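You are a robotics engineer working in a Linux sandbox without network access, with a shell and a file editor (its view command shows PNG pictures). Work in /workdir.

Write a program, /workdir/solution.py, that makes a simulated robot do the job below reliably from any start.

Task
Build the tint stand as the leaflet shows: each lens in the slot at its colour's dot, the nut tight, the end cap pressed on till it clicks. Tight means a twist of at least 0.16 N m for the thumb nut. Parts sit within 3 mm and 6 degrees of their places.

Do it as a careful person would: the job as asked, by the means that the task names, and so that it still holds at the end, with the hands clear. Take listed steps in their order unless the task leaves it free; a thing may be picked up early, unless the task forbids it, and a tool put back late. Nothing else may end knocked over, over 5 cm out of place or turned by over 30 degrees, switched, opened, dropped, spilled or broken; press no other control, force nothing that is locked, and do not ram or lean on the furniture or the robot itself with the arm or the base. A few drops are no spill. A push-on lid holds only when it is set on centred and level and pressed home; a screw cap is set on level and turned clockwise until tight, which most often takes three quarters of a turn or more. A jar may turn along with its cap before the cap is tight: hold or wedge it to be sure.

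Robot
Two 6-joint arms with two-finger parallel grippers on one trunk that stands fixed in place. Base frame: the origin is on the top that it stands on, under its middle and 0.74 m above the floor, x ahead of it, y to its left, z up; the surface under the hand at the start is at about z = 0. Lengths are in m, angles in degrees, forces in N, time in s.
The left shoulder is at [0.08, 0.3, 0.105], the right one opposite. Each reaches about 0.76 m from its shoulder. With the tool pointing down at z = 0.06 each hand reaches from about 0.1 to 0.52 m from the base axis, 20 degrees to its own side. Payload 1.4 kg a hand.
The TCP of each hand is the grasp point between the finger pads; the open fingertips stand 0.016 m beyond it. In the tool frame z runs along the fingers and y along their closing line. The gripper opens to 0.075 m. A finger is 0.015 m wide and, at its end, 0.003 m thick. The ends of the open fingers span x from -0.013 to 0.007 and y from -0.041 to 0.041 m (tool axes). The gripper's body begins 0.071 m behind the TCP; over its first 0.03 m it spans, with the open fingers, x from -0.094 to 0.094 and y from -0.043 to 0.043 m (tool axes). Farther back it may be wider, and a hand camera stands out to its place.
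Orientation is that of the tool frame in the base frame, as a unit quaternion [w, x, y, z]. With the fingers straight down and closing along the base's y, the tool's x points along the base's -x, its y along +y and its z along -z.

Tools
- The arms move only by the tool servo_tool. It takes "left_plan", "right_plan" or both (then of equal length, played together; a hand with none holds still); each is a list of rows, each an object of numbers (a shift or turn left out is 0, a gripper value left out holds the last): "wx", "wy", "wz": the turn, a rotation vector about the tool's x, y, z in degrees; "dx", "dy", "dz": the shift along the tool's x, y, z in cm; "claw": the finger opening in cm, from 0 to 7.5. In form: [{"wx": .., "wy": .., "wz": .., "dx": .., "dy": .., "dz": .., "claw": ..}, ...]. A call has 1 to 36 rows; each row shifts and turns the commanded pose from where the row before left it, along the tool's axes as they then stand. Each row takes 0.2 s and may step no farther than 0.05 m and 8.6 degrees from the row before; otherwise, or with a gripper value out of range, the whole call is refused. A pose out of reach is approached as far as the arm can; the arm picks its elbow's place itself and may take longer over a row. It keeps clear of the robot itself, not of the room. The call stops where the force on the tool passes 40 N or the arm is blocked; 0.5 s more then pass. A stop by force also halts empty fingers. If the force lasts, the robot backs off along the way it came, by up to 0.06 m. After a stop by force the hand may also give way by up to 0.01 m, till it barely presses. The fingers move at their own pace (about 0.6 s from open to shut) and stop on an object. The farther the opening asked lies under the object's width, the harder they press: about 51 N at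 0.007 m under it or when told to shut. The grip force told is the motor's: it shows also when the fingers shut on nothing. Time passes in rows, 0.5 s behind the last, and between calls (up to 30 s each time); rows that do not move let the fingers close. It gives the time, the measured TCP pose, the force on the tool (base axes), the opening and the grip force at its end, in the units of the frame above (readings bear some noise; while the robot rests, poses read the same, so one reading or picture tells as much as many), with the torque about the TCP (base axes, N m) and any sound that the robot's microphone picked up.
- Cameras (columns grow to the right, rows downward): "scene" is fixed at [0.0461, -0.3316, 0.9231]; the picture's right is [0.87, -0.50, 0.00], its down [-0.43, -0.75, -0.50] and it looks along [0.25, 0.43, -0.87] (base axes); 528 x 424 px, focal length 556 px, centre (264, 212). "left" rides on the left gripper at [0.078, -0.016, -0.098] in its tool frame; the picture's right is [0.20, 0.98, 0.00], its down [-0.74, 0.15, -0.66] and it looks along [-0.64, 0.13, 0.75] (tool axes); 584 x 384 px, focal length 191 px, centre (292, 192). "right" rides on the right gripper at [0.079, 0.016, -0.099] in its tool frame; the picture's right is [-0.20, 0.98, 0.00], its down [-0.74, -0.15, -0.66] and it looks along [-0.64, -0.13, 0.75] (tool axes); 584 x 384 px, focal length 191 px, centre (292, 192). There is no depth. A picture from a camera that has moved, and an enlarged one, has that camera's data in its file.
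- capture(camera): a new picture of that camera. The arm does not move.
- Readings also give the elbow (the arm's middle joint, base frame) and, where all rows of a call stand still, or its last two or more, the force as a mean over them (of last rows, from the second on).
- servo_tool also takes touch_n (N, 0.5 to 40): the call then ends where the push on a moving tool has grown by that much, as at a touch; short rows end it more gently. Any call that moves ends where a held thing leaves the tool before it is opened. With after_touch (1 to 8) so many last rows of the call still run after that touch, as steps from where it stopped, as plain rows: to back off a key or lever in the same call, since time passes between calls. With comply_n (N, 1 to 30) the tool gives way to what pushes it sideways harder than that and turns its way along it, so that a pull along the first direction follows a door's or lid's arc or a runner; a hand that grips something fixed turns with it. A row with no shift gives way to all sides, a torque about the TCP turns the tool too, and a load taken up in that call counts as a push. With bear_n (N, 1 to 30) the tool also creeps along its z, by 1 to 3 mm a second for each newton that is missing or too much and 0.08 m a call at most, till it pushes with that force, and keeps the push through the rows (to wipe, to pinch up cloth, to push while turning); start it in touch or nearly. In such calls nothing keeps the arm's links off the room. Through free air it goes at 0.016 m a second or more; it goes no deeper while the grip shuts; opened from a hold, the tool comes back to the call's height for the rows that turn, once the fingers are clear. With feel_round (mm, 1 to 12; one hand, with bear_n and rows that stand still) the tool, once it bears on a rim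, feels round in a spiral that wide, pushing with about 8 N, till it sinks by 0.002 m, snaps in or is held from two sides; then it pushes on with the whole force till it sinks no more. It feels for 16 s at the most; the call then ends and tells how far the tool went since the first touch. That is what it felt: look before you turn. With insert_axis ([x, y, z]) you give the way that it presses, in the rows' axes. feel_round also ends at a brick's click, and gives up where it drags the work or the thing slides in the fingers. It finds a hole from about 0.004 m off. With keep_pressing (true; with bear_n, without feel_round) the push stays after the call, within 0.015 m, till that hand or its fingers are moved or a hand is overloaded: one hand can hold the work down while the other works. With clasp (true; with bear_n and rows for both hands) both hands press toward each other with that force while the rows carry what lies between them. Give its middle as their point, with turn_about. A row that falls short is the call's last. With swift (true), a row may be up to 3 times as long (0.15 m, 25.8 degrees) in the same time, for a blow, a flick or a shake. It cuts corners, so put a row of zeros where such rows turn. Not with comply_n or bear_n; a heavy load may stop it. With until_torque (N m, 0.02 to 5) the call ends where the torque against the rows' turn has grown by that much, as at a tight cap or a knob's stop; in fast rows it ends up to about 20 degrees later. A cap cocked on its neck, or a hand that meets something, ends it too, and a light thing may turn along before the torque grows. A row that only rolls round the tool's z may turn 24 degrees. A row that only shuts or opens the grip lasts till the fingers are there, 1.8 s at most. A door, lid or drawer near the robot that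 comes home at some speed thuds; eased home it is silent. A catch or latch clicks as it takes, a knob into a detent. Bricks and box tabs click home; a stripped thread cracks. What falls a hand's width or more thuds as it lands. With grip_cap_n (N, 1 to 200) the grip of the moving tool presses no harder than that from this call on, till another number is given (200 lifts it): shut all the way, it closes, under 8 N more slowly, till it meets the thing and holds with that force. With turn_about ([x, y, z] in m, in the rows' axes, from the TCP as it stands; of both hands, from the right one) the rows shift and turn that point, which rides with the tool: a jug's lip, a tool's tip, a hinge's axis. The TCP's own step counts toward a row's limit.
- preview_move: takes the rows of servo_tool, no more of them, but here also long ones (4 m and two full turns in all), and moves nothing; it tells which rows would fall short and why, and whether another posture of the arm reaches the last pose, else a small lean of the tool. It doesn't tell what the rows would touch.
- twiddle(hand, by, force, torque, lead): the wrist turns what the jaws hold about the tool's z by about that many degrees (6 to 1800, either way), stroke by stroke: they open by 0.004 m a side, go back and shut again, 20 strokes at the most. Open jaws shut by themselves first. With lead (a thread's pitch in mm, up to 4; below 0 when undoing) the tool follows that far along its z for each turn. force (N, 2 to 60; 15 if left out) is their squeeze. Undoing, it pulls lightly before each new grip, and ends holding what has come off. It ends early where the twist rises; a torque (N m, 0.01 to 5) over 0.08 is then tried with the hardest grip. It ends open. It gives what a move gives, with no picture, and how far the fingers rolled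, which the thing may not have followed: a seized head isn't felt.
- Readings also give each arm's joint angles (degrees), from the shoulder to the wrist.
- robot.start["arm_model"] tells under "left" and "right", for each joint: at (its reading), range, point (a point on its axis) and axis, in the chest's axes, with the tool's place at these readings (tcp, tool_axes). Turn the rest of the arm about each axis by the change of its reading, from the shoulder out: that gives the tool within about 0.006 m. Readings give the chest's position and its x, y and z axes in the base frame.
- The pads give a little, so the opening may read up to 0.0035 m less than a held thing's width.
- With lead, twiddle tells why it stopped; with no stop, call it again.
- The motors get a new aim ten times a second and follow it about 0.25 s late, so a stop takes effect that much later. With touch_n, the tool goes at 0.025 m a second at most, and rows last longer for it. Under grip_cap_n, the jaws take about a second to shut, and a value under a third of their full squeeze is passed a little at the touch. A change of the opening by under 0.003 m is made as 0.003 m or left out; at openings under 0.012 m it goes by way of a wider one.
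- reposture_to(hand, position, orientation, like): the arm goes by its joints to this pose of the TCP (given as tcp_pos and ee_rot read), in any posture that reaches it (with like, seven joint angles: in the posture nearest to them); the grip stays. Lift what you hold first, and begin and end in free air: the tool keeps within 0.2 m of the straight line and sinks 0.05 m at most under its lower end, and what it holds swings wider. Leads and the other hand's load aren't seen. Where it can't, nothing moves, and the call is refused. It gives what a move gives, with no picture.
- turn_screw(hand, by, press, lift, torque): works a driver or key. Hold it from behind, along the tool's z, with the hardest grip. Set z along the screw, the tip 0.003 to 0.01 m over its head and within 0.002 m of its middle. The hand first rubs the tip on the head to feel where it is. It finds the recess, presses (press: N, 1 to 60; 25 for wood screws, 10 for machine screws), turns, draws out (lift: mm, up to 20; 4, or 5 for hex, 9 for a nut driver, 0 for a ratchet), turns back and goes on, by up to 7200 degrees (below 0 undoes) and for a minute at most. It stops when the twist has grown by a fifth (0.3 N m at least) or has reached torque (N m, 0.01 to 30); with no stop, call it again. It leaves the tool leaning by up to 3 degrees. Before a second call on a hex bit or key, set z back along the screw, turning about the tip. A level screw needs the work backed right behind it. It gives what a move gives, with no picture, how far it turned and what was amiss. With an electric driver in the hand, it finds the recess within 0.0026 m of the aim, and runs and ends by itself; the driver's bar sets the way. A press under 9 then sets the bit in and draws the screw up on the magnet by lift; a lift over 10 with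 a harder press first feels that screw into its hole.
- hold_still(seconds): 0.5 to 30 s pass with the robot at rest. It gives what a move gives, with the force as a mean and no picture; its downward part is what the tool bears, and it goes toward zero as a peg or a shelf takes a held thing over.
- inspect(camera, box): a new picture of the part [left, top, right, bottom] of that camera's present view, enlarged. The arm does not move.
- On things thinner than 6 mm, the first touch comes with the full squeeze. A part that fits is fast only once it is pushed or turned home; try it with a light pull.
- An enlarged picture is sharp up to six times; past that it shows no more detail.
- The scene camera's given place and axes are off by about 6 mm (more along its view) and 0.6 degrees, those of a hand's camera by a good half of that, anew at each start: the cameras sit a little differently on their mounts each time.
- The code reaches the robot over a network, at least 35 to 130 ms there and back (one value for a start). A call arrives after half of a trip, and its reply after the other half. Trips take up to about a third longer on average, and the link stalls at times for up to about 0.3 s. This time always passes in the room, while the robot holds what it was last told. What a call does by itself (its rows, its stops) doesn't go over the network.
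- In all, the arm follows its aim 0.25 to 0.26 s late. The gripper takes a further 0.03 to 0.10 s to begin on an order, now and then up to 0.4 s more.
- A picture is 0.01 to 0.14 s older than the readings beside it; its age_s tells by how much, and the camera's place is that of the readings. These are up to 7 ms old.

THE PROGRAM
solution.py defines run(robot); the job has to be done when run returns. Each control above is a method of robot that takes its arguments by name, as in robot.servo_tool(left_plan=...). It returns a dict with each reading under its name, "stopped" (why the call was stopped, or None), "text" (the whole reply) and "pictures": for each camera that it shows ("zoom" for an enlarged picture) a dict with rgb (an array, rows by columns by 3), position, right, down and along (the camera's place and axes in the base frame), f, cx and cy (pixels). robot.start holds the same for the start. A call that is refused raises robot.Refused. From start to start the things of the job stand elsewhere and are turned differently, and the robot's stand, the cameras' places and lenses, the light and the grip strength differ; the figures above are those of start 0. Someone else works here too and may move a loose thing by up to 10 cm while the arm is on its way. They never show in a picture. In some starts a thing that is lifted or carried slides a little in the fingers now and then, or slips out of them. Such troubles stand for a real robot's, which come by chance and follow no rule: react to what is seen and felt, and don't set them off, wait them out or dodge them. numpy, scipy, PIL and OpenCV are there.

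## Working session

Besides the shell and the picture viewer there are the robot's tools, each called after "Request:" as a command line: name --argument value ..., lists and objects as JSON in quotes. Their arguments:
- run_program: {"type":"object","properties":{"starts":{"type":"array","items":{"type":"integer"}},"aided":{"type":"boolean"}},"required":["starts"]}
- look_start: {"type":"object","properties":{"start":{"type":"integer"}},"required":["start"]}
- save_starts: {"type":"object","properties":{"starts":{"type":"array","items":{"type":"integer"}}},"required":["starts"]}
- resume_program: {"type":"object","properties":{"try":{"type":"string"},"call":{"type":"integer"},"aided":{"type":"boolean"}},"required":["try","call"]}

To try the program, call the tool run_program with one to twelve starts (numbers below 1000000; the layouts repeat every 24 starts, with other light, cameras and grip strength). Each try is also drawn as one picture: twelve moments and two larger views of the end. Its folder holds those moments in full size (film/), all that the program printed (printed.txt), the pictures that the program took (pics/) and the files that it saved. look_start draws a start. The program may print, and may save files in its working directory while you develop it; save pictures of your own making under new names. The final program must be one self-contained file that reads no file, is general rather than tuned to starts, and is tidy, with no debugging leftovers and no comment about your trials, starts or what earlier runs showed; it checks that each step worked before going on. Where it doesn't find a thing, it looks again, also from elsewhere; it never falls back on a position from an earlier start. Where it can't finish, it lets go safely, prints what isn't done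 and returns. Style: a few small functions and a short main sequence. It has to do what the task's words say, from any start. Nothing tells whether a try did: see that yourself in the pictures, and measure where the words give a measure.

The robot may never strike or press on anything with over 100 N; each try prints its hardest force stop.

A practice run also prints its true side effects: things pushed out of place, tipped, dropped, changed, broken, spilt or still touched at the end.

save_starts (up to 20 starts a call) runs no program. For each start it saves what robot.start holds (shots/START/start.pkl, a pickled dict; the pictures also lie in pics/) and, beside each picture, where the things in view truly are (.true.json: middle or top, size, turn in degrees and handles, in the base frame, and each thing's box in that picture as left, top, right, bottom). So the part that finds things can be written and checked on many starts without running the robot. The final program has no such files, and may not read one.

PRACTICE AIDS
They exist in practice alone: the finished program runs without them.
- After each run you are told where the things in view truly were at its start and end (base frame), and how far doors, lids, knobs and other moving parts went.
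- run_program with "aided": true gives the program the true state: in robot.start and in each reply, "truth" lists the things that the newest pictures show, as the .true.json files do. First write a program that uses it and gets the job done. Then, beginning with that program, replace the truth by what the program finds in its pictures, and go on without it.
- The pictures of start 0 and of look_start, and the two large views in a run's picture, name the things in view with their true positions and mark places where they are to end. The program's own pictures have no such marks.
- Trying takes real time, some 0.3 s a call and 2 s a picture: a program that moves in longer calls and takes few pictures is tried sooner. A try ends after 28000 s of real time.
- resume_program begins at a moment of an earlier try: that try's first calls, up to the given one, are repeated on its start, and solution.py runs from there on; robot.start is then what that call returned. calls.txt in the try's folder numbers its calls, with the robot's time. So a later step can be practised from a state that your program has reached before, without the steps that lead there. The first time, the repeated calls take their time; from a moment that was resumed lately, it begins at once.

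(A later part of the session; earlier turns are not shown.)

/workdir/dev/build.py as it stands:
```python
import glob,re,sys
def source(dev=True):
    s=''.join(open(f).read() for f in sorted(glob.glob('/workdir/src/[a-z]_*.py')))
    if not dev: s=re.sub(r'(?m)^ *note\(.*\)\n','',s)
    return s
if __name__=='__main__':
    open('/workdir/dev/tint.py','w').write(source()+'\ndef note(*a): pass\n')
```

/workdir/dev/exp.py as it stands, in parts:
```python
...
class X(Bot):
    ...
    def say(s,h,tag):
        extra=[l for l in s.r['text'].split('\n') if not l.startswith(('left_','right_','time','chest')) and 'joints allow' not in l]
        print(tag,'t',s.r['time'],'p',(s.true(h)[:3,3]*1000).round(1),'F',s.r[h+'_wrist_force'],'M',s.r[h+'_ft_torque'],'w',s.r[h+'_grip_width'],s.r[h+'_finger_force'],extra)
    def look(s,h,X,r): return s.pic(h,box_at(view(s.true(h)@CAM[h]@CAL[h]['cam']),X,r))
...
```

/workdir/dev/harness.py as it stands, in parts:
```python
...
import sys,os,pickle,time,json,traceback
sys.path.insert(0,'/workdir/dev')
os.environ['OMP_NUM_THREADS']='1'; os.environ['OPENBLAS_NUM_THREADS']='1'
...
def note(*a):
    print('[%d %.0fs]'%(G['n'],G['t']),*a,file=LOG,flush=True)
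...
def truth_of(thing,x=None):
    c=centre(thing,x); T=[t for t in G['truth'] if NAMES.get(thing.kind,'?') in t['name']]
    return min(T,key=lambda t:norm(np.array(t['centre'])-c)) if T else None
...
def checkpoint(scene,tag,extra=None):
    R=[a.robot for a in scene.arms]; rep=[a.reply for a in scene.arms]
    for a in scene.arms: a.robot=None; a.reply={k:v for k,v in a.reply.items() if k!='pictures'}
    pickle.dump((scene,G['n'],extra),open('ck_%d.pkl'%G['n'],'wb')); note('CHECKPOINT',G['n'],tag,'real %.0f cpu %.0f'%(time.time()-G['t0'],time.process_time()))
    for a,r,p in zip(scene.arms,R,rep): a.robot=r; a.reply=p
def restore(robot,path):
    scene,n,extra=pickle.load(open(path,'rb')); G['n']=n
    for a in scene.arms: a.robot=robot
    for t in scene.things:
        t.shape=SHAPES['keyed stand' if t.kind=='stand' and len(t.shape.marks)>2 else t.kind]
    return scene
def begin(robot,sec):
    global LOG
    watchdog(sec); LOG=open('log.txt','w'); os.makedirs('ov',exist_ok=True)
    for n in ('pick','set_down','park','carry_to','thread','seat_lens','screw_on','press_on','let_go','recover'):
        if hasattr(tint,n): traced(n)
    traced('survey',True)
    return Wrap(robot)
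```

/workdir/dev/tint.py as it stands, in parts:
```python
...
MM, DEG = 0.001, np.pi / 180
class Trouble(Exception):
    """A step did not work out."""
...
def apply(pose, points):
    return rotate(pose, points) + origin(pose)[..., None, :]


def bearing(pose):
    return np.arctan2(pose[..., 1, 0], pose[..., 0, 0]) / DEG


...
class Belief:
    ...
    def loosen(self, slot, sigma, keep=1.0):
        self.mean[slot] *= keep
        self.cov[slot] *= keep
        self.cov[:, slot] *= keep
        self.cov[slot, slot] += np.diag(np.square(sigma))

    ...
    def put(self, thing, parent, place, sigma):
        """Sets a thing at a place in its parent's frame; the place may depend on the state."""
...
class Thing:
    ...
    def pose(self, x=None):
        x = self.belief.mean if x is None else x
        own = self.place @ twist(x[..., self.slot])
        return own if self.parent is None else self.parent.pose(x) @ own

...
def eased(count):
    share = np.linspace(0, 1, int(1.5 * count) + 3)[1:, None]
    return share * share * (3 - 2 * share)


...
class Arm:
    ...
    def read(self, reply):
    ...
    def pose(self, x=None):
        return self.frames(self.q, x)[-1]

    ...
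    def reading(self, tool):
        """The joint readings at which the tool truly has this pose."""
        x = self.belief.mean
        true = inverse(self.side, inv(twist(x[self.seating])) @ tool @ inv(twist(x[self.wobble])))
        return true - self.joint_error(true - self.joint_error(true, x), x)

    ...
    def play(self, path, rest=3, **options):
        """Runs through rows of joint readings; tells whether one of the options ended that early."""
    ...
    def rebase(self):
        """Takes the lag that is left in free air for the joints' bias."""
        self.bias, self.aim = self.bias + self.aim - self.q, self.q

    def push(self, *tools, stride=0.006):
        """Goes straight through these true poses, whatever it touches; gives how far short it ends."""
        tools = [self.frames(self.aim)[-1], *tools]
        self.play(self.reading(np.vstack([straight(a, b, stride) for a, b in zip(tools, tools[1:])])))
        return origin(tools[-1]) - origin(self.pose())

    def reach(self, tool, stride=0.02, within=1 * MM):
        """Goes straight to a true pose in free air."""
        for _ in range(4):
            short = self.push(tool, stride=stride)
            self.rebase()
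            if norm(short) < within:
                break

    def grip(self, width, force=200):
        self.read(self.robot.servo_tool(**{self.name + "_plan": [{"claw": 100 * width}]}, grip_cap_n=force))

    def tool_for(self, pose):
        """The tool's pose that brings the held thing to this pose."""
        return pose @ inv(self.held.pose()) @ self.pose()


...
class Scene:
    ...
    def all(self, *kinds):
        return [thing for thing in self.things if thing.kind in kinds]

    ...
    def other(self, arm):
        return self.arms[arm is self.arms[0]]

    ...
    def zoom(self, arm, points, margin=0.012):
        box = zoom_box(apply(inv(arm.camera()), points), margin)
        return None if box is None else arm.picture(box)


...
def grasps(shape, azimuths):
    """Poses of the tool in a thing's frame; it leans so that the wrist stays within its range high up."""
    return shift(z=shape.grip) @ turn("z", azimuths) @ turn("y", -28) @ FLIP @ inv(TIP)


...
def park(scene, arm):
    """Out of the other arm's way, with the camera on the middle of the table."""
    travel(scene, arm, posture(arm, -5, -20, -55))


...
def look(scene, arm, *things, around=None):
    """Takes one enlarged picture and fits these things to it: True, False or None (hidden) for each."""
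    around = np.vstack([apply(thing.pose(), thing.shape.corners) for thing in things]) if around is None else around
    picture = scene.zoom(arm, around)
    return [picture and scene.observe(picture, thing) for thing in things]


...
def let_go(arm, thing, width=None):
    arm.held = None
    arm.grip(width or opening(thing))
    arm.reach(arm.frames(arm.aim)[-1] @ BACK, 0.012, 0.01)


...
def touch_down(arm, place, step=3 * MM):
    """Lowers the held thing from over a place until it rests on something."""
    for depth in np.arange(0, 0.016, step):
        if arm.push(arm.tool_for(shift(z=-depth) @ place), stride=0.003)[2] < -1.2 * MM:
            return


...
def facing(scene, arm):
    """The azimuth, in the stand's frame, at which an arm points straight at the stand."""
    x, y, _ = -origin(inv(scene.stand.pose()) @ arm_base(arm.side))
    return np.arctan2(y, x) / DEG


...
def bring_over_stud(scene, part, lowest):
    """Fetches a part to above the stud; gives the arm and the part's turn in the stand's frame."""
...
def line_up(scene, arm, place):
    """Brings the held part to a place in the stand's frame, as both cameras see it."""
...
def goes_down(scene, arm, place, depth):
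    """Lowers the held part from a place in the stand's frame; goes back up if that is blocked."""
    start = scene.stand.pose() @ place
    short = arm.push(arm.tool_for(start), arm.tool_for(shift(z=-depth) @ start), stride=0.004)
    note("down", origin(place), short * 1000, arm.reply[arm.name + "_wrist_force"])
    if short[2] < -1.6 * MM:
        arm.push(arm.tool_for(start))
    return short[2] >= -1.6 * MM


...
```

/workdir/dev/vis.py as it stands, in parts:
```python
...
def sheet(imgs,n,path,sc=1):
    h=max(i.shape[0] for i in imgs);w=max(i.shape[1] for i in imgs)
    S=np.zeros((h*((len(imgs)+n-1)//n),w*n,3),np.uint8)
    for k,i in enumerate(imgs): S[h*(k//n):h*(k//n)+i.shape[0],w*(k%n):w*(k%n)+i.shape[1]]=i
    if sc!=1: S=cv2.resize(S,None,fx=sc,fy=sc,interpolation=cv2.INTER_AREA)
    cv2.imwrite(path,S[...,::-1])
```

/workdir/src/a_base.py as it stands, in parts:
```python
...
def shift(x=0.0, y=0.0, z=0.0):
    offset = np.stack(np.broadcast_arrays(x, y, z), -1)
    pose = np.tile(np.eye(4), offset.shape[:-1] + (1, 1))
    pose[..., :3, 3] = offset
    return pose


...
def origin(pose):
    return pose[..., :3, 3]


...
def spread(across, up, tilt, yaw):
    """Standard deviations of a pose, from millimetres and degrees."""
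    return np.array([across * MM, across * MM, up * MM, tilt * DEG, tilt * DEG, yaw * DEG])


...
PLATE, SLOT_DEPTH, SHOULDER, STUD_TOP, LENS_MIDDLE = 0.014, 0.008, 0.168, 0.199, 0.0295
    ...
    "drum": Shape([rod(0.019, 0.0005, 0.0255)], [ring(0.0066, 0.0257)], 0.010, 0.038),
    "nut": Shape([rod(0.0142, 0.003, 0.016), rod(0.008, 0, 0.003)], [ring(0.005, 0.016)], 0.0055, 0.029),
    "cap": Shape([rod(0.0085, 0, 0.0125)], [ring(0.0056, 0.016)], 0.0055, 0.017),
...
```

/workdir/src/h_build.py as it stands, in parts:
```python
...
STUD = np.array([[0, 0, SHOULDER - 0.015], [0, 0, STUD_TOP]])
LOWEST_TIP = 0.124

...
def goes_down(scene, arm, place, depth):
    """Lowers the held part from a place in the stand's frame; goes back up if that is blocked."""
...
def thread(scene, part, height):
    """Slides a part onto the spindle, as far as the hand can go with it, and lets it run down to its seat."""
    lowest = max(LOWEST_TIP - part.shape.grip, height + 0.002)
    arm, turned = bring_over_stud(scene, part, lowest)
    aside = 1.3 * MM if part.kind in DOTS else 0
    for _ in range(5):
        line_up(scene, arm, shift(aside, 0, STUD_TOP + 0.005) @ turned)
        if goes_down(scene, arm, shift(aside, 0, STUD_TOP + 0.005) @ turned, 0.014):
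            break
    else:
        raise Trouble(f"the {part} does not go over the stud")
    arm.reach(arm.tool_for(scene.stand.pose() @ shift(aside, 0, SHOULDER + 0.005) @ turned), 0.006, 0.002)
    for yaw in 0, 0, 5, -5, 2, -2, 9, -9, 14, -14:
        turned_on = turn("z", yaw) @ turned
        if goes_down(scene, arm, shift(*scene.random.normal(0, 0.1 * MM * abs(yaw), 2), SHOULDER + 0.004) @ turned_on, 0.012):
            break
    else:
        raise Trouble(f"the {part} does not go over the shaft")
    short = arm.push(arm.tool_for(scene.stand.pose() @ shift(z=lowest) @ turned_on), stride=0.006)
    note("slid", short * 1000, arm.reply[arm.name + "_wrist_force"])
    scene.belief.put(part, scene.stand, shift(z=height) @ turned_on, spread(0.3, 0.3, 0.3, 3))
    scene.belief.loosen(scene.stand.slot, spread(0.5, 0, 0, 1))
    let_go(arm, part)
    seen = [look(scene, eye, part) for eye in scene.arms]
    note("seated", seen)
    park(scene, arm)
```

```bash
cd /workdir; cat runs/034_start11/log.txt | cut -c1-230 | sed 's/  */ /g; s/np.float64//g'; ls runs/034_start11/pics | tail -50 | grep png | tr '\n' ' '
```

```text
[357 0s] park left
[358 635s] park right
[359 639s] pick right nut
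[362 644s] fit right nut 0.76 moved [-0. 0. -0.1 -0. 0. -0. ] 
[366 649s] fit right nut 0.69 moved [ 0. 0. -0. -0. 0. -0.] 
[370 655s] fit right nut 0.77 moved [ 0.3 -0. 1.1 0.1 0.1 -0. ] 
[371 662s] az 130.30350312391408 127.5
[373 666s] fit right stand 0.82 moved [-0.1 0.1 0. -0. -0. -0.1] err [ 3.7 -3.1 -0.1] dyaw 0 tilt 0 z [0.0, 0.199]
[373 666s] fit right nut 0.61 moved [ 0.3 -0.1 -0.2 -0. 0.2 -0.1] 
[374 666s] fit left stand 0.78 moved [ 0.1 -0.1 0. 0. 0. 0. ] err [ 3.6 -3.2 -0.1] dyaw 0 tilt 0 z [0.0, 0.199]
[374 666s] fit left nut 0.54 moved [ 2.3 0.1 -1.6 -0.1 -0.4 -0. ] 
[379 673s] fit right stand 0.75 moved [-0. -0.1 0. -0. -0. 0. ] err [ 3.6 -3.6 -0.1] dyaw 0 tilt 0 z [0.0, 0.199]
[379 673s] fit right nut 0.64 moved [ 0. 0. 0. 0. -0. -0.] 
[380 673s] fit left stand 0.71 moved [ 0.1 -0. -0. 0. 0. 0. ] err [ 3.6 -3.7 -0.1] dyaw 0 tilt 0 z [0.0, 0.199]
[380 673s] fit left nut 0.58 moved [ 0.1 -0.1 -0.2 0. -0.1 0. ] 
[381 675s] CHECKPOINT 381 over real 307 cpu 3
[383 677s] z 0.001 short [0.1868 1.6109 1.6196] nut [ 1.6065 -0.6126 198.3495] F [3.2, 4.0, 2.5] M [-0.06, 0.05, -0.03] 0.0262 None 13.0
[385 679s] z -0.002 short [-0.0273 1.4318 -0.1911] nut [ 1.4285 -0.3089 197.1813] F [1.2, 2.7, 4.7] M [-0.08, 0.01, -0.02] 0.0262 None 13.0
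[387 681s] z -0.005 short [-0.0311 1.4544 -2.6992] nut [ 1.3027 -0.1873 196.7493] F [1.2, 1.1, 10.2] M [-0.02, 0.04, -0.04] 0.0262 None 13.0
[389 687s] turned [-0.4634 -0.1345 -1.4759] nut [ -0.1488 0.5524 195.5105] F [0.5, -4.2, -5.0] M [0.03, 0.0, 0.03] 0.0262 None 13.0
[391 688s] open nut [ 0.1898 0.6671 195.6121] F [0.9, 0.7, 0.0] M [0.02, -0.02, 0.04] 0.0382 None 13.0
[394 696s] shut nut [ -0.5127 0.3818 194.1993] F [-0.1, 0.1, 0.3] M [0.03, -0.06, -0.02] 0.0068 None 13.0
[396 702s] turned [-1.2129 -0.3759 -0.6249] nut [ -0.2239 1.3333 194.1598] F [-0.5, -5.4, 0.2] M [0.04, 0.05, 0.23] 0.007 None 13.0
[398 703s] open nut [ 0.1088 1.4533 194.362 ] F [1.1, -1.0, -0.1] M [0.01, 0.0, 0.02] 0.038 None 13.0
[401 710s] shut nut [ -1.0086 0.8943 193.7663] F [-2.2, 0.4, 0.0] M [-0.06, -0.03, -0.08] 0.0068 None 13.0
[403 716s] turned [-2.432 -0.7591 -0.4351] nut [ -0.1781 2.6857 193.4983] F [-1.2, -3.9, -0.2] M [0.02, 0.02, 0.25] 0.007 None 13.0
[405 718s] open nut [ -1.3504 2.647 193.1827] F [-1.0, -4.9, -3.5] M [0.03, -0.03, 0.05] 0.038 None 13.0
[408 725s] shut nut [ -1.2032 0.8742 192.9343] F [-2.9, -1.8, -0.6] M [0.06, -0.1, -0.05] 0.0068 None 13.0
[410 731s] turned [-2.0161 -0.6575 -0.4241] nut [ -0.3046 2.184 192.9625] F [0.9, -1.9, 0.7] M [0.04, 0.0, 0.24] 0.007 None 13.0
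[412 732s] open nut [ -0.9089 3.294 193.3694] F [-1.5, -4.0, -3.6] M [0.06, -0.04, 0.08] 0.038 None 13.0
[415 739s] shut nut [ -0.9675 0.7984 193.5505] F [-0.1, 1.9, 1.8] M [-0.07, 0.05, -0.05] 0.0068 None 13.0
[417 745s] turned [-3.3424 -1.341 -1.3296] nut [ -0.5378 3.7018 193.3951] F [1.1, -5.0, 0.2] M [0.04, 0.03, 0.21] 0.007 None 13.0
[419 747s] open nut [ -0.3004 3.8387 193.5951] F [0.7, 0.2, 1.2] M [0.03, -0.01, 0.01] 0.038 None 13.0
[422 754s] shut nut [ -0.9187 0.8762 191.6433] F [-0.8, -0.9, 0.5] M [-0.02, -0.09, -0.03] 0.0254 None 13.0
[424 760s] turned [-1.0358 -0.3918 0.1479] nut [ -0.1297 1.1314 191.3673] F [-0.2, -5.9, 0.0] M [0.03, 0.0, 0.06] 0.0254 None 13.0
[426 762s] open nut [ 0.2085 1.2459 191.5688] F [1.2, -0.1, 0.4] M [0.02, -0.02, 0.03] 0.0384 None 13.0
[429 769s] shut nut [ -1.7981 0.8825 192.7549] F [-0.1, 1.6, 3.1] M [-0.05, -0.04, -0.12] 0.0068 None 13.0
[429 769s] CHECKPOINT 429 end real 424 cpu 4
422_zoom.png 423_zoom.png 428_zoom.png 429_zoom.png 432_zoom.png 434_zoom.png 436_zoom.png 438_zoom.png 440_zoom.png 443_zoom.png 446_zoom.png 448_zoom.png 451_zoom.png 453_zoom.png 455_zoom.png 458_zoom.png 460_zoom.png 462_zoom.png 466_zoom.png 468_zoom.png 470_zoom.png 473_zoom.png 475_zoom.png 477_zoom.png 480_zoom.png 
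```

```bash
cd /workdir && P=runs/034_start11/pics; python - <<'E'
import cv2,glob,sys; sys.path.insert(0,'dev')
from vis import sheet
f=sorted(glob.glob('runs/034_start11/pics/*_zoom.png'))[-21:-9]
ims=[cv2.imread(x)[:,100:484,::-1] for x in f]+[cv2.imread(x)[:,100:484,::-1] for x in sorted(glob.glob('runs/034_start11/ov/*nut*'))[-6:]]
sheet(ims,6,'pics/m2.png',.6)
E
```

```text
(no output)
```

View /workdir/pics/m2.png

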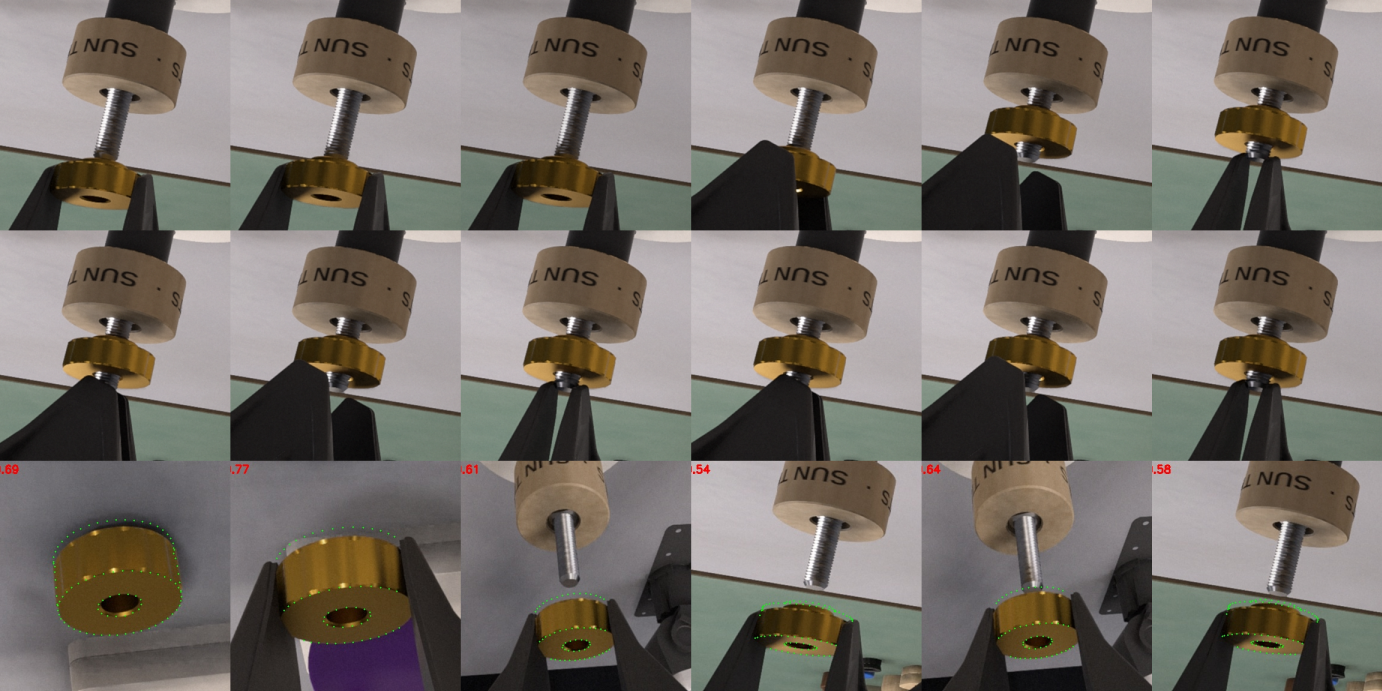

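```bash
cd /workdir && sed -i 's/"nut": Shape(\[rod(0.0142, 0.003, 0.016), rod(0.008, 0, 0.003)\], \[ring(0.005, 0.016)\], 0.0055, 0.029)/"nut": Shape([rod(0.0142, 0.005, 0.016), rod(0.008, 0, 0.005)], [ring(0.005, 0.016)], 0.0055, 0.0282)/' src/a_base.py && cat > solution.py <<'E'
import sys; sys.path.insert(0,'/workdir/dev')
from harness import *
def run(robot):
    robot=begin(robot,1200)
    scene=restore(robot,'/workdir/runs/033_start11/ck_357.pkl')
    for a in scene.arms: tint.park(scene,a)
    nut=scene.all('nut')[0]; stand=scene.stand
    arm,turned=bring_over_stud(scene,nut,.17)
    def say(t):
        r=arm.reply; h=arm.name
        note(t,'nut',origin(inv(stand.pose())@nut.pose())*1000,'F',r[h+'_wrist_force'],'M',r[h+'_ft_torque'],arm.width,r['stopped'])
    line_up(scene,arm,shift(z=STUD_TOP+.004)@turned)
    for z in (-.002,-.005,-.008,-.011,-.014,-.017,-.02,-.023,-.026):
        short=arm.push(arm.tool_for(stand.pose()@shift(z=STUD_TOP+z)@turned),stride=.003); say('z %.3f short %s'%(z,short*1000))
        if short[2]<-.0025: break
    arm.grip(.04); arm.held=None
    scene.belief.put(nut,stand,shift(z=.18),spread(.3,6,1,0)); look(scene,scene.other(arm),nut); look(scene,arm,nut); say('dropped')
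    az=facing(scene,arm)
    def at(yaw,dz=0): return stand.pose()@shift(z=origin(inv(stand.pose())@nut.pose())[2]+dz)@grasps(nut.shape,az+yaw)
    for k in range(16):
        arm.push(*[at(y) for y in (-25,0,25,50)][2*(k==0):]); arm.rebase(); arm.reach(at(50))
        arm.grip(0); say('shut')
        stop=arm.play(arm.reading(np.array([at(y,-.001) for y in np.linspace(50,-50,26)[1:]])),until_torque=.3); say('turned'); 
        if stop: note(arm.reply['text'])
        arm.grip(.04)
        scene.belief.loosen(nut.slot,spread(.1,1.5,.3,0)); look(scene,arm,nut); say('open')
        if stop: break
    checkpoint(scene,'end')
E
python dev/build.py
```

```text
(no output)
```

Request:
resume_program --try "033_start11" --call 357 --aided true

```text
start 11: the program ran to its end; ended at 995 s after 151 calls; force stops 0; side effects: none; picture: runs/035_start11/film.png
truly, at the start (base frame, m): spindle base middle [0.198, -0.064, 0.1], turned 13.0 degrees; foot collar middle [0.562, -0.278, 0.007], turned 144.0 degrees; sample lens middle [0.447, -0.359, 0.031], turned -90.0 degrees; sample lens middle [0.422, 0.254, 0.031], turned -103.0 degrees; sample lens middle [0.399, -0.301, 0.031], turned -90.0 degrees; sample lens middle [0.482, 0.299, 0.031], turned -103.0 degrees; sample lens middle [0.447, -0.243, 0.031], turned -90.0 degrees; sample lens middle [0.449, 0.367, 0.031], turned -103.0 degrees; sample lens middle [0.399, -0.359, 0.031], turned -90.0 degrees; sample lens middle [0.496, 0.356, 0.031], turned -103.0 degrees; large tier middle [0.216, 0.155, 0.015], turned -27.0 degrees; sample lens middle [0.399, -0.243, 0.031], turned -90.0 degrees; sample lens middle [0.436, 0.31, 0.031], turned -103.0 degrees; sample lens middle [0.469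, 0.243, 0.031], turned -103.0 degrees; sample lens middle [0.447, -0.301, 0.031], turned -90.0 degrees; small tier middle [0.23, -0.33, 0.015], turned -124.0 degrees
truly, at the end (base frame, m): spindle base middle [0.223, 0.005, 0.1], turned 13.0 degrees; sample lens middle [0.447, -0.359, 0.031], turned -90.0 degrees; sample lens middle [0.422, 0.254, 0.031], turned -103.0 degrees; sample lens middle [0.399, -0.301, 0.031], turned -90.0 degrees; sample lens middle [0.482, 0.299, 0.031], turned -103.0 degrees; sample lens middle [0.447, -0.243, 0.031], turned -90.0 degrees; sample lens middle [0.449, 0.367, 0.031], turned -103.0 degrees; sample lens middle [0.399, -0.359, 0.031], turned -90.0 degrees; sample lens middle [0.496, 0.356, 0.031], turned -103.0 degrees; large tier middle [0.223, 0.006, 0.043], turned 14.0 degrees; sample lens middle [0.399, -0.243, 0.031], turned -90.0 degrees; sample lens middle [0.436, 0.31, 0.031], turned -103.0 degrees; sample lens middle [0.469, 0.243, 0.031], turned -103.0 degrees; sample lens middle [0.447, -0.301, 0.031], turned -90.0 degrees; small tier middle [0.223, 0.005, 0.101], turned 9.0 degrees; tier spacer middle [0.223, 0.006, 0.13], turned -142.0 degrees
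```

```bash
cd /workdir; sed -n '8,$p' runs/035_start11/log.txt | grep -v "fit.*stand" | cut -c1-200 | sed 's/  */ /g; s/np.float64//g' | grep -v "^left_\|^chest\|^right_"
```

```text
[370 659s] fit right nut 0.8 moved [-0.1 -0.1 -0. -0.2 0.4 -0. ] 
[371 659s] fit left nut 0.67 moved [ 1.2 0.1 -1.3 -0.2 -0.3 -0. ] 
[374 664s] fit right nut 0.78 moved [-0.1 -0. 0. 0.1 0.1 0. ] 
[375 664s] fit left nut 0.72 moved [ 0. 0.2 -0.3 -0.1 -0.1 -0. ] 
[377 668s] z -0.002 short [-0.7267 -0.0517 -0.491 ] nut [ 0.104 0.7573 197.503 ] F [0.5, 3.7, 2.5] M [-0.09, 0.01, 0.0] 0.0274 None
[378 670s] z -0.005 short [-1.0408 -0.3227 0.168 ] nut [ -0.0397 1.1005 193.8315] F [1.6, 3.8, 3.4] M [-0.08, 0.0, -0.02] 0.0274 None
[379 672s] z -0.008 short [-0.5474 -0.1063 -0.4678] nut [ -0.0005 0.6319 191.4879] F [2.7, 4.1, 3.0] M [-0.11, 0.02, -0.01] 0.0274 None
[380 673s] z -0.011 short [-0.447 -0.085 -0.1093] nut [ -0.0427 0.5188 188.1341] F [1.6, 4.3, 3.5] M [-0.08, 0.0, -0.01] 0.0274 None
[381 675s] z -0.014 short [-0.3716 -0.5657 0.2559] nut [ -0.4741 0.5255 184.7527] F [2.4, 3.2, 2.9] M [-0.08, 0.01, -0.02] 0.0274 None
[382 677s] z -0.017 short [-0.6736 -0.3401 -0.1721] nut [ -0.197 0.8044 182.1912] F [2.0, 3.7, 2.2] M [-0.06, -0.01, -0.02] 0.0274 None
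[383 679s] z -0.020 short [-0.379 -0.3191 0.1919] nut [ -0.2927 0.5393 178.8399] F [2.6, 4.3, 3.0] M [-0.1, 0.04, 0.01] 0.0274 None
[384 680s] z -0.023 short [-1.0889 -0.5958 -0.8235] nut [ -0.3967 1.2874 176.8561] F [3.3, 5.3, 3.4] M [-0.07, 0.09, 0.06] 0.0274 None
[385 682s] z -0.026 short [-0.2143 -0.9896 -2.8291] nut [ -1.097 0.6179 175.8979] F [0.9, 1.1, 8.4] M [-0.22, 0.06, 0.0] 0.0272 None
[387 684s] fit left nut 0.78 moved [ 0. -0. -4.7 0.2 0.1 0.1] 
[388 684s] fit right nut 0.81 moved [-0.2 0.1 0.2 -0.2 -0.1 0.2] 
[388 684s] dropped nut [ -0.1317 0.0048 175.4818] F [-0.5, -0.5, -0.2] M [-0.03, 0.01, 0.0] 0.0402 None
[391 691s] shut nut [ -0.1317 0.0048 175.4818] F [-3.9, -2.7, 0.0] M [0.03, -0.12, -0.03] 0.026 None
[392 698s] turned nut [ -0.1317 0.0048 175.4818] F [1.2, -3.5, -1.7] M [-0.07, 0.16, 0.09] 0.0262 None
[394 700s] fit right nut 0.78 moved [-0. 0.1 2.1 -0.2 0.1 0. ] 
[394 700s] open nut [ -0.1403 0.0065 177.525 ] F [0.7, -0.8, -0.2] M [-0.01, 0.0, -0.01] 0.0402 None
[400 714s] shut nut [ -0.1403 0.0065 177.525 ] F [1.4, 1.3, 3.6] M [-0.01, 0.01, 0.01] 0.0272 None
[401 720s] turned nut [ -0.1403 0.0065 177.525 ] F [1.5, 0.0, -0.3] M [-0.12, 0.13, 0.07] 0.026 None
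[403 721s] fit right nut 0.75 moved [ 0. 0. 0.3 -0.1 -0. -0.1] 
[403 721s] open nut [ -0.1344 0.0072 177.8281] F [0.5, 0.4, 1.7] M [-0.02, 0.05, 0.04] 0.04 None
[407 732s] shut nut [ -0.1344 0.0072 177.8281] F [2.4, 4.7, 3.9] M [-0.14, 0.07, 0.05] 0.0272 None
[408 738s] turned nut [ -0.1344 0.0072 177.8281] F [0.5, -6.3, 0.0] M [0.08, 0.08, 0.08] 0.0272 None
[410 740s] fit right nut 0.76 moved [ 0. -0. 0. -0.1 -0. -0.1] 
[410 740s] open nut [ -0.1298 0.0026 177.8307] F [-0.5, -0.3, 1.2] M [-0.01, 0.03, -0.02] 0.04 None
[416 754s] shut nut [ -0.1298 0.0026 177.8307] F [2.6, 4.0, 5.1] M [-0.08, 0.01, 0.0] 0.0278 None
[417 760s] turned nut [ -0.1298 0.0026 177.8307] F [-1.4, -4.9, 0.0] M [0.09, -0.04, 0.06] 0.0278 None
[419 762s] fit right nut 0.79 moved [ 0.1 0. -0.4 -0.1 0. -0.1] 
[419 762s] open nut [ -0.1032 0.0142 177.4782] F [-0.4, 0.1, -0.3] M [-0.01, 0.01, -0.03] 0.0398 None
[425 776s] shut nut [ -0.1032 0.0142 177.4782] F [-0.4, -2.1, 1.1] M [0.09, 0.0, 0.06] 0.0276 None
[426 782s] turned nut [ -0.1032 0.0142 177.4782] F [-0.7, -4.7, -1.3] M [-0.05, 0.13, 0.04] 0.0276 None
[428 784s] fit right nut 0.81 moved [ 0. -0. -0.2 -0. 0.1 -0.1] 
[428 784s] open nut [ -0.0935 0.0033 177.3026] F [0.0, 0.1, 0.0] M [-0.02, 0.03, -0.01] 0.0396 None
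[434 798s] shut nut [ -0.0935 0.0033 177.3026] F [-1.3, -1.3, 0.2] M [0.04, -0.09, 0.0] 0.026 None
[435 804s] turned nut [ -0.0935 0.0033 177.3026] F [-0.4, -4.7, 0.2] M [-0.06, 0.19, 0.09] 0.026 None
[437 806s] fit right nut 0.8 moved [-0. -0. -0.5 -0. 0. -0. ] 
[437 806s] open nut [ -0.1037 -0.0004 176.8071] F [0.1, 0.7, 0.1] M [-0.01, 0.01, 0.0] 0.04 None
[441 817s] shut nut [ -0.1037 -0.0004 176.8071] F [3.3, 4.6, 5.9] M [-0.25, 0.19, 0.0] 0.0272 None
[442 823s] turned nut [ -0.1037 -0.0004 176.8071] F [-2.4, -5.6, 0.2] M [0.3, -0.06, 0.03] 0.026 None
[444 824s] fit right nut 0.82 moved [ 0. 0. -0.2 -0. -0. -0. ] 
[444 824s] open nut [ -0.0799 0.0187 176.6233] F [0.1, 0.2, 0.0] M [0.04, -0.01, -0.01] 0.04 None
[448 836s] shut nut [ -0.0799 0.0187 176.6233] F [0.4, 2.1, 2.6] M [-0.18, -0.07, -0.09] 0.0272 None
[449 842s] turned nut [ -0.0799 0.0187 176.6233] F [-1.0, -4.5, -0.1] M [-0.09, 0.03, 0.08] 0.0272 None
[451 843s] fit right nut 0.79 moved [ 0. -0. -0.5 -0. -0. -0.1] 
[451 843s] open nut [ -0.073 0.0136 176.136 ] F [0.0, -0.5, -0.7] M [-0.01, 0.02, 0.02] 0.0402 None
[455 854s] shut nut [ -0.073 0.0136 176.136 ] F [1.4, 1.1, -0.1] M [0.02, 0.07, -0.01] 0.0278 None
[456 861s] turned nut [ -0.073 0.0136 176.136 ] F [0.0, -2.5, 0.4] M [-0.06, 0.13, 0.06] 0.0278 None
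[458 862s] fit right nut 0.81 moved [-0. -0. -0.5 0. 0. -0.1] 
[458 862s] open nut [ -0.0957 0.0012 175.6132] F [0.7, 0.5, 1.6] M [0.07, -0.01, 0.07] 0.0398 None
[462 873s] shut nut [ -0.0957 0.0012 175.6132] F [-3.8, -1.5, 0.1] M [0.02, -0.13, -0.04] 0.0276 None
[463 879s] turned nut [ -0.0957 0.0012 175.6132] F [-0.8, -4.1, 0.0] M [-0.21, 0.01, 0.08] 0.0276 None
[465 881s] fit right nut 0.81 moved [-0. -0. -0.3 0. 0.1 -0.1] 
[465 881s] open nut [ -0.0999 -0.0023 175.3472] F [-0.4, 0.2, 0.5] M [-0.01, 0.03, 0.0] 0.0396 None
[471 895s] shut nut [ -0.0999 -0.0023 175.3472] F [1.5, 1.1, 2.3] M [0.08, -0.03, 0.01] 0.0262 None
[472 901s] turned nut [ -0.0999 -0.0023 175.3472] F [-0.2, -2.7, 0.4] M [-0.34, 0.15, 0.09] 0.026 None
[474 902s] fit right nut 0.78 moved [-0. -0. -0.6 0.1 -0. -0. ] 
[474 902s] open nut [ -0.1069 -0.0192 174.7136] F [0.1, -0.5, 0.5] M [0.13, 0.02, 0.06] 0.04 None
[477 912s] shut nut [ -0.1069 -0.0192 174.7136] F [0.7, 1.7, 0.8] M [-0.12, 0.05, -0.02] 0.0268 None
[478 918s] turned nut [ -0.1069 -0.0192 174.7136] F [0.0, -3.4, 0.4] M [0.03, 0.21, 0.09] 0.026 None
[480 919s] fit right nut 0.76 moved [ 0. -0. -0. -0.1 -0. -0.1] 
[480 919s] open nut [ -0.1024 -0.0199 174.6794] F [-1.0, -5.8, -3.8] M [0.03, 0.04, 0.02] 0.04 None
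[483 929s] shut nut [ -0.1024 -0.0199 174.6794] F [-1.8, -0.4, 0.0] M [-0.03, -0.14, -0.09] 0.0272 None
[484 935s] turned nut [ -0.1024 -0.0199 174.6794] F [-1.9, -5.1, 0.3] M [0.24, -0.01, 0.07] 0.0272 None
[486 936s] fit right nut 0.79 moved [-0. -0. -0.1 -0.1 0. -0.1] 
[486 936s] open nut [ -0.1073 -0.0389 174.5467] F [0.1, -0.7, -0.2] M [0.0, 0.0, -0.01] 0.0402 None
[490 948s] shut nut [ -0.1073 -0.0389 174.5467] F [-3.2, -2.8, -0.7] M [-0.05, -0.02, -0.07] 0.0278 None
[491 954s] turned nut [ -0.1073 -0.0389 174.5467] F [1.1, -2.5, 0.2] M [0.07, 0.24, 0.07] 0.0278 None
[493 955s] fit right nut 0.79 moved [-0. -0. -0.5 0. -0. -0.1] 
[493 955s] open nut [ -0.1409 -0.0751 174.022 ] F [0.0, -5.6, -3.3] M [0.01, 0.07, 0.05] 0.0398 None
[499 969s] shut nut [ -0.1409 -0.0751 174.022 ] F [0.1, -0.9, 0.4] M [0.01, 0.0, 0.02] 0.0278 None
[500 975s] turned nut [ -0.1409 -0.0751 174.022 ] F [0.1, -5.0, -0.4] M [0.01, 0.17, 0.07] 0.0276 None
[502 977s] fit right nut 0.83 moved [-0. -0. -0.3 -0. -0. -0.1] 
[502 977s] open nut [ -0.1565 -0.1015 173.7169] F [0.2, -0.8, 0.2] M [0.0, 0.02, 0.01] 0.0396 None
[505 986s] shut nut [ -0.1565 -0.1015 173.7169] F [-4.0, -3.8, -0.2] M [0.05, -0.08, -0.01] 0.0268 None
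[506 993s] turned nut [ -0.1565 -0.1015 173.7169] F [-0.9, -4.5, -0.9] M [-0.18, 0.08, 0.06] 0.0266 None
[508 994s] fit right nut 0.81 moved [-0. -0. -0.1 -0.1 0. -0.1] 
[508 994s] open nut [ -0.1571 -0.1206 173.6005] F [-0.3, -0.3, 0.8] M [0.02, -0.02, -0.01] 0.0402 None
[508 994s] CHECKPOINT 508 end real 445 cpu 7
```

```bash
cd /workdir && cat >> src/h_build.py <<'E'


def lower_onto_stud(scene, part, lowest, play):
    """Fetches a part and starts it on the stud."""
    arm, turned = bring_over_stud(scene, part, lowest)
    place = shift(play, 0, STUD_TOP + 0.004) @ turned
    for _ in range(10):
        line_up(scene, arm, place)
        if goes_down(scene, arm, place, 0.012):
            return arm, turned
    raise Trouble(f"the {part} does not go over the stud")


def height_of(scene, part):
    return origin(inv(scene.stand.pose()) @ part.pose())[2]


def stroke(scene, arm, nut, step, torque):
    """Grips the nut and turns it clockwise; tells how far it went before the twist rose, if it did."""
    azimuths = facing(scene, arm) + np.arange(54, -55, -step)
    sinking = height_of(scene, nut) + PITCH * (azimuths - azimuths[0]) / 360
    tools = scene.stand.pose() @ shift(z=sinking) @ grasps(nut.shape, azimuths)
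    arm.reach(tools[0], 0.01, 0.0015, about=origin(scene.stand.pose()))
    arm.grip(0)
    start = arm.pose()
    tight = arm.play(arm.reading(tools[1:]), rest=1, until_torque=torque)
    turned = -bearing(arm.pose() @ inv(start))
    note("stroke", tight, turned, arm.width, arm.reply[arm.name + "_ft_torque"], arm.reply[arm.name + "_wrist_force"])
    arm.grip(0.04)
    scene.belief.put(nut, scene.stand, shift(z=height_of(scene, nut) - PITCH * turned / 360), spread(0.2, 1, 0.5, 0))
    return turned if tight else None
E
python - <<'E'
s=open('/workdir/src/h_build.py').read()
s=s.replace("LOWEST_TIP = 0.124","LOWEST_TIP, PITCH = 0.124, 1.25 * MM")
s=s.replace('''    arm.reach(tools[0], 0.01, 0.0015, about=origin(scene.stand.pose()))
''','''    behind = -bearing(arm.pose() @ inv(tools[0]))
    arm.play(arm.reading(scene.stand.pose() @ shift(z=sinking[0]) @ grasps(nut.shape, azimuths[0] - behind * (1 - eased(abs(behind) / 7)[:, 0]))))
    arm.rebase()
''')
open('/workdir/src/h_build.py','w').write(s)
E
cat > solution.py <<'E'
import sys; sys.path.insert(0,'/workdir/dev')
from harness import *
def run(robot):
    robot=begin(robot,1500)
    scene=restore(robot,'/workdir/runs/033_start11/ck_357.pkl')
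    for a in scene.arms: tint.park(scene,a)
    nut=scene.all('nut')[0]; stand=scene.stand; tier=scene.all('small tier')[0]
    arm,turned=lower_onto_stud(scene,nut,.17,0)
    def say(t):
        r=arm.reply; h=arm.name
        note(t,'F',r[h+'_wrist_force'],'M',r[h+'_ft_torque'],arm.width,r['stopped'])
    def yaw():
        scene.zoom(scene.other(arm),apply(stand.pose(),STUD),.1); return truth_of(stand) and truth_of(stand)['yaw']
    touch_down(arm,stand.pose()@shift(z=.179)@turned); say('touched %.4f'%height_of(scene,nut))
    arm.grip(.04); arm.held=None
    scene.belief.put(nut,stand,shift(z=.177),spread(.3,3,1,0)); look(scene,arm,nut); note(height_of(scene,nut))
    for k in range(32):
        t=stroke(scene,arm,nut,4,.2)
        if k<2 or k%3==0 or t is not None: look(scene,arm,nut); note('H',height_of(scene,nut))
        if t is not None and height_of(scene,nut)<.172: break
    note('yaw',yaw())
    for tq in (.2,.25,.3):
        stroke(scene,arm,nut,1.5,tq); look(scene,arm,nut); note('H',height_of(scene,nut),'yaw',yaw())
    let_go(arm,nut); tint.park(scene,arm); checkpoint(scene,'nut')
    cap=scene.all('cap')[0]
    arm,turned=bring_over_stud(scene,cap,.186)
    line_up(scene,arm,shift(z=STUD_TOP+.004)@turned)
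    for z in np.arange(.197,.165,-.003):
        short=arm.push(arm.tool_for(stand.pose()@shift(z=z)@turned),stride=.003); say('z %.3f short %s'%(z,short*1000))
        if 'click' in arm.reply['text'] or arm.reply[arm.name+'_wrist_force'][2]>27: break
    arm.push(arm.tool_for(stand.pose()@shift(z=.186)@turned))
    let_go(arm,cap); scene.belief.put(cap,stand,shift(z=.187),spread(.3,3,1,0))
    for a in scene.arms: look(scene,a,cap); note('H',height_of(scene,cap))
    tint.park(scene,arm); checkpoint(scene,'end')
E
python dev/build.py
```

```text
(no output)
```

Request:
resume_program --try "033_start11" --call 357 --aided true

```text
start 11: the program crashed; ended at 792 s after 104 calls; force stops 0; side effects: ts nut is still touched; picture: runs/036_start11/film.png
truly, at the start (base frame, m): spindle base middle [0.198, -0.064, 0.1], turned 13.0 degrees; foot collar middle [0.562, -0.278, 0.007], turned 144.0 degrees; sample lens middle [0.447, -0.359, 0.031], turned -90.0 degrees; sample lens middle [0.422, 0.254, 0.031], turned -103.0 degrees; sample lens middle [0.399, -0.301, 0.031], turned -90.0 degrees; sample lens middle [0.482, 0.299, 0.031], turned -103.0 degrees; sample lens middle [0.447, -0.243, 0.031], turned -90.0 degrees; sample lens middle [0.449, 0.367, 0.031], turned -103.0 degrees; sample lens middle [0.399, -0.359, 0.031], turned -90.0 degrees; sample lens middle [0.496, 0.356, 0.031], turned -103.0 degrees; large tier middle [0.216, 0.155, 0.015], turned -27.0 degrees; sample lens middle [0.399, -0.243, 0.031], turned -90.0 degrees; sample lens middle [0.436, 0.31, 0.031], turned -103.0 degrees; sample lens middle [0.469, 0.243, 0.031], turned -103.0 degrees; sample lens middle [0.447, -0.301, 0.031], turned -90.0 degrees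; small tier middle [0.23, -0.33, 0.015], turned -124.0 degrees
truly, at the end (base frame, m): spindle base middle [0.224, 0.005, 0.1], turned 13.0 degrees; sample lens middle [0.447, -0.359, 0.031], turned -90.0 degrees; sample lens middle [0.422, 0.254, 0.031], turned -103.0 degrees; sample lens middle [0.399, -0.301, 0.031], turned -90.0 degrees; sample lens middle [0.482, 0.299, 0.031], turned -103.0 degrees; sample lens middle [0.447, -0.243, 0.031], turned -90.0 degrees; sample lens middle [0.399, -0.359, 0.031], turned -90.0 degrees; sample lens middle [0.496, 0.356, 0.031], turned -103.0 degrees; large tier middle [0.224, 0.005, 0.043], turned 14.0 degrees; sample lens middle [0.399, -0.243, 0.031], turned -90.0 degrees; sample lens middle [0.469, 0.243, 0.031], turned -103.0 degrees; sample lens middle [0.447, -0.301, 0.031], turned -90.0 degrees; small tier middle [0.223, 0.005, 0.101], turned 9.0 degrees; tier spacer middle [0.224, 0.006, 0.13], turned -142.0 degrees; name drum middle [0.224, 0.005, 0.157], turned -16.0 degrees; thumb nut middle [0.222, 0.002, 0.215], turned 49.0 degrees
Traceback (most recent call last):
  File "solution.py", line 8, in run
    arm,turned=lower_onto_stud(scene,nut,.17,0)
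               ~~~~~~~~~~~~~~~^^^^^^^^^^^^^^^^^
  File "/workdir/dev/tint.py", line 1321, in lower_onto_stud
    raise Trouble(f"the {part} does not go over the stud")
tint.Trouble: the nut does not go over the stud
```

```bash
cd /workdir; sed -n '8,$p' runs/036_start11/log.txt | grep -v "fit.*stand\|fit.*nut" | cut -c1-200 | sed 's/  */ /g; s/np.float64//g; s/\([0-9]\.[0-9]\{4\}\)[0-9]*/\1/g' | grep -v "^left_\|^chest\|^right_\|^time"; tail -5 runs/036_start11/printed.txt
```

```text
[384 680s] down [0. 0. 0.203] [ 1.7312 2.1925 -4.4372] [-1.5, -0.3, 11.1]
[390 688s] down [0. 0. 0.203] [-0.1847 2.6662 -4.6057] [-0.4, -0.1, 10.3]
[398 700s] down [0. 0. 0.203] [ 1.2549 2.6009 -4.203 ] [-1.4, -1.7, 12.8]
[406 712s] down [0. 0. 0.203] [ 1.166 0.3917 -4.6594] [0.4, 0.4, 9.0]
[420 731s] down [0. 0. 0.203] [ 0.3393 0.7385 -4.3026] [-0.9, -1.1, 9.7]
[428 743s] down [0. 0. 0.203] [ 0.8189 2.3464 -4.196 ] [-1.6, -0.4, 10.1]
[436 755s] down [0. 0. 0.203] [ 0.9853 0.891 -4.1169] [-0.8, -3.0, 6.3]
[444 766s] down [0. 0. 0.203] [ 0.6564 1.4701 -4.3613] [-0.5, -0.8, 11.4]
[452 778s] down [0. 0. 0.203] [ 0.7847 1.2106 -4.2555] [-0.8, 0.8, 9.1]
[460 790s] down [0. 0. 0.203] [ 1.8561 2.3448 -4.3319] [0.1, 0.3, 8.3]
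    arm,turned=lower_onto_stud(scene,nut,.17,0)
               ~~~~~~~~~~~~~~~^^^^^^^^^^^^^^^^^
  File "/workdir/dev/tint.py", line 1321, in lower_onto_stud
    raise Trouble(f"the {part} does not go over the stud")
tint.Trouble: the nut does not go over the stud
```

```bash
cd /workdir && wc -l src/*.py | tail -12; sed -n '1,40p' runs/036_start11/log.txt | cut -c1-150 | sed 's/  */ /g'; python - <<'E'
import cv2,glob,sys; sys.path.insert(0,'dev')
from vis import sheet
ims=[cv2.imread(x)[:,100:484,::-1] for x in sorted(glob.glob('runs/036_start11/ov/*nut*'))[5:17]]
sheet(ims,6,'pics/m2.png',.6)
E
```

```text
  235 src/a_base.py
  158 src/b_arm.py
  141 src/c_move.py
  194 src/d_see.py
  207 src/e_find.py
   91 src/f_plan.py
  172 src/g_handle.py
  145 src/h_build.py
 1343 total
[357 0s] park left
[358 635s] park right
[359 639s] pick right nut
[362 644s] fit right nut 0.86 moved [-0.1 -0.1 -0.1 -0. 0. -0. ] 
[365 648s] fit right nut 0.9 moved [ 0. 0. -0. -0. 0. -0.] 
[371 657s] fit right nut 0.82 moved [-0.3 -0.2 0.5 -0.1 0.3 0. ] 
[373 664s] fit right stand 0.83 moved [ 0. 0.3 0. -0. 0. 0. ] err [ 3.9 -3.2 -0.1] dyaw 0 tilt 0 z [0.0, 0.199]
[373 664s] fit right nut 0.83 moved [-0.1 -0.1 -0. -0.2 0.4 -0. ] 
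[374 664s] fit left stand 0.72 moved [ 0.1 -0.1 0. 0. 0. 0. ] err [ 3.9 -3.3 -0.1] dyaw 0 tilt 0 z [0.0, 0.199]
[374 664s] fit left nut 0.65 moved [ 1.8 0.3 -2.2 -0.4 -0.4 -0.1] 
[379 671s] fit right stand 0.85 moved [ 0.1 -0.1 -0. 0. -0. 0. ] err [ 3.6 -4.1 -0.1] dyaw 0 tilt 0 z [0.0, 0.199]
[379 671s] fit right nut 0.81 moved [-0.1 -0. 0. 0.1 0.1 -0. ] 
[380 671s] fit left stand 0.57 moved [ 0. 0. 0. 0. 0. -0.] err [ 3.6 -4.2 -0.1] dyaw 0 tilt 0 z [0.0, 0.199]
[380 671s] fit left nut 0.65 moved [ 0.1 0.1 -0.5 -0.1 -0.1 0.1] 
[384 680s] down [0. 0. 0.203] [ 1.7312 2.1925 -4.4372] [-1.5, -0.3, 11.1]
[386 682s] fit right stand 0.44 moved [-0. -0. -0. -0. 0. 0.] err [ 3.5 -4.3 -0.1] dyaw 0 tilt 0 z [0.0, 0.199]
[386 682s] fit right nut 0.8 moved [-0.3 -0.1 0.2 0.2 0.1 -0. ] 
[387 682s] fit left stand 0.67 moved [-0. 0. 0. 0. 0. -0.] err [ 3.6 -4.3 -0. ] dyaw 0 tilt 0 z [0.0, 0.199]
[387 682s] fit left nut 0.66 moved [ 1. -0.5 -0.6 -0.1 -0.4 0.2] 
[390 688s] down [0. 0. 0.203] [-0.1847 2.6662 -4.6057] [-0.4, -0.1, 10.3]
[392 690s] fit right stand 0.85 moved [ 0.1 -0. 0. 0. 0. 0. ] err [ 3.5 -4.4 -0. ] dyaw 0 tilt 0 z [0.0, 0.199]
[392 690s] fit right nut 0.84 moved [-0.9 0.2 0.3 0.1 0.4 0.2] 
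[393 690s] fit left stand 0.77 moved [0. 0. 0. 0. 0. 0.] err [ 3.5 -4.5 -0. ] dyaw 0 tilt 0 z [0.0, 0.199]
[393 690s] fit left nut 0.64 moved [ 0.1 0.6 -0.7 -0.1 -0.2 -0. ] 
[398 700s] down [0. 0. 0.203] [ 1.2549 2.6009 -4.203 ] [-1.4, -1.7, 12.8]
[400 702s] fit right stand 0.61 moved [-0. 0. -0. -0. 0. -0.] err [ 3.5 -4.6 -0. ] dyaw 0 tilt 0 z [0.0, 0.199]
[400 702s] fit right nut 0.87 moved [-0.1 -0.2 0.2 0.1 0.2 -0.2] 
[401 702s] fit left stand 0.75 moved [ 0. 0. -0. 0. 0. 0.] err [ 3.5 -4.6 -0. ] dyaw 0 tilt 0 z [0.0, 0.199]
[401 702s] fit left nut 0.72 moved [ 0.8 0.4 -1.1 -0.1 -0.3 -0.1] 
[406 712s] down [0. 0. 0.203] [ 1.166 0.3917 -4.6594] [0.4, 0.4, 9.0]
[408 714s] fit right stand 0.4 moved [-0. -0.1 -0. 0. -0. 0. ] err [ 3.4 -4.7 -0. ] dyaw 0 tilt 0 z [0.0, 0.199]
[408 714s] fit right nut 0.79 moved [-0.5 -0.1 0.3 0.1 0.3 0. ] 
[409 714s] fit left stand 0.74 moved [ 0. -0. -0. -0. 0. 0.] err [ 3.5 -4.7 -0. ] dyaw 0 tilt 0 z [0.0, 0.199]
[409 714s] fit left nut 0.67 moved [ 0.8 -0.1 -0.8 0.1 -0.3 0.2] 
[414 721s] fit right stand 0.46 moved [-0. -0. 0. -0. 0. 0.] err [ 3.5 -4.7 -0. ] dyaw 0 tilt 0 z [0.0, 0.199]
[414 721s] fit right nut 0.83 moved [-0.1 -0. 0. -0.1 0. 0.1] 
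[415 721s] fit left stand 0.73 moved [ 0. -0. -0. -0. 0. 0.] err [ 3.4 -4.8 -0. ] dyaw 0 tilt 0 z [0.0, 0.199]
[415 721s] fit left nut 0.68 moved [ 0.3 -0. -0.4 -0. -0.1 0.3] 
[420 731s] down [0. 0. 0.203] [ 0.3393 0.7385 -4.3026] [-0.9, -1.1, 9.7]
[422 733s] fit right stand 0.81 moved [ 0. -0. 0. 0. -0. 0.] err [ 3.4 -4.8 -0. ] dyaw 0 tilt 0 z [0.0, 0.199]
```

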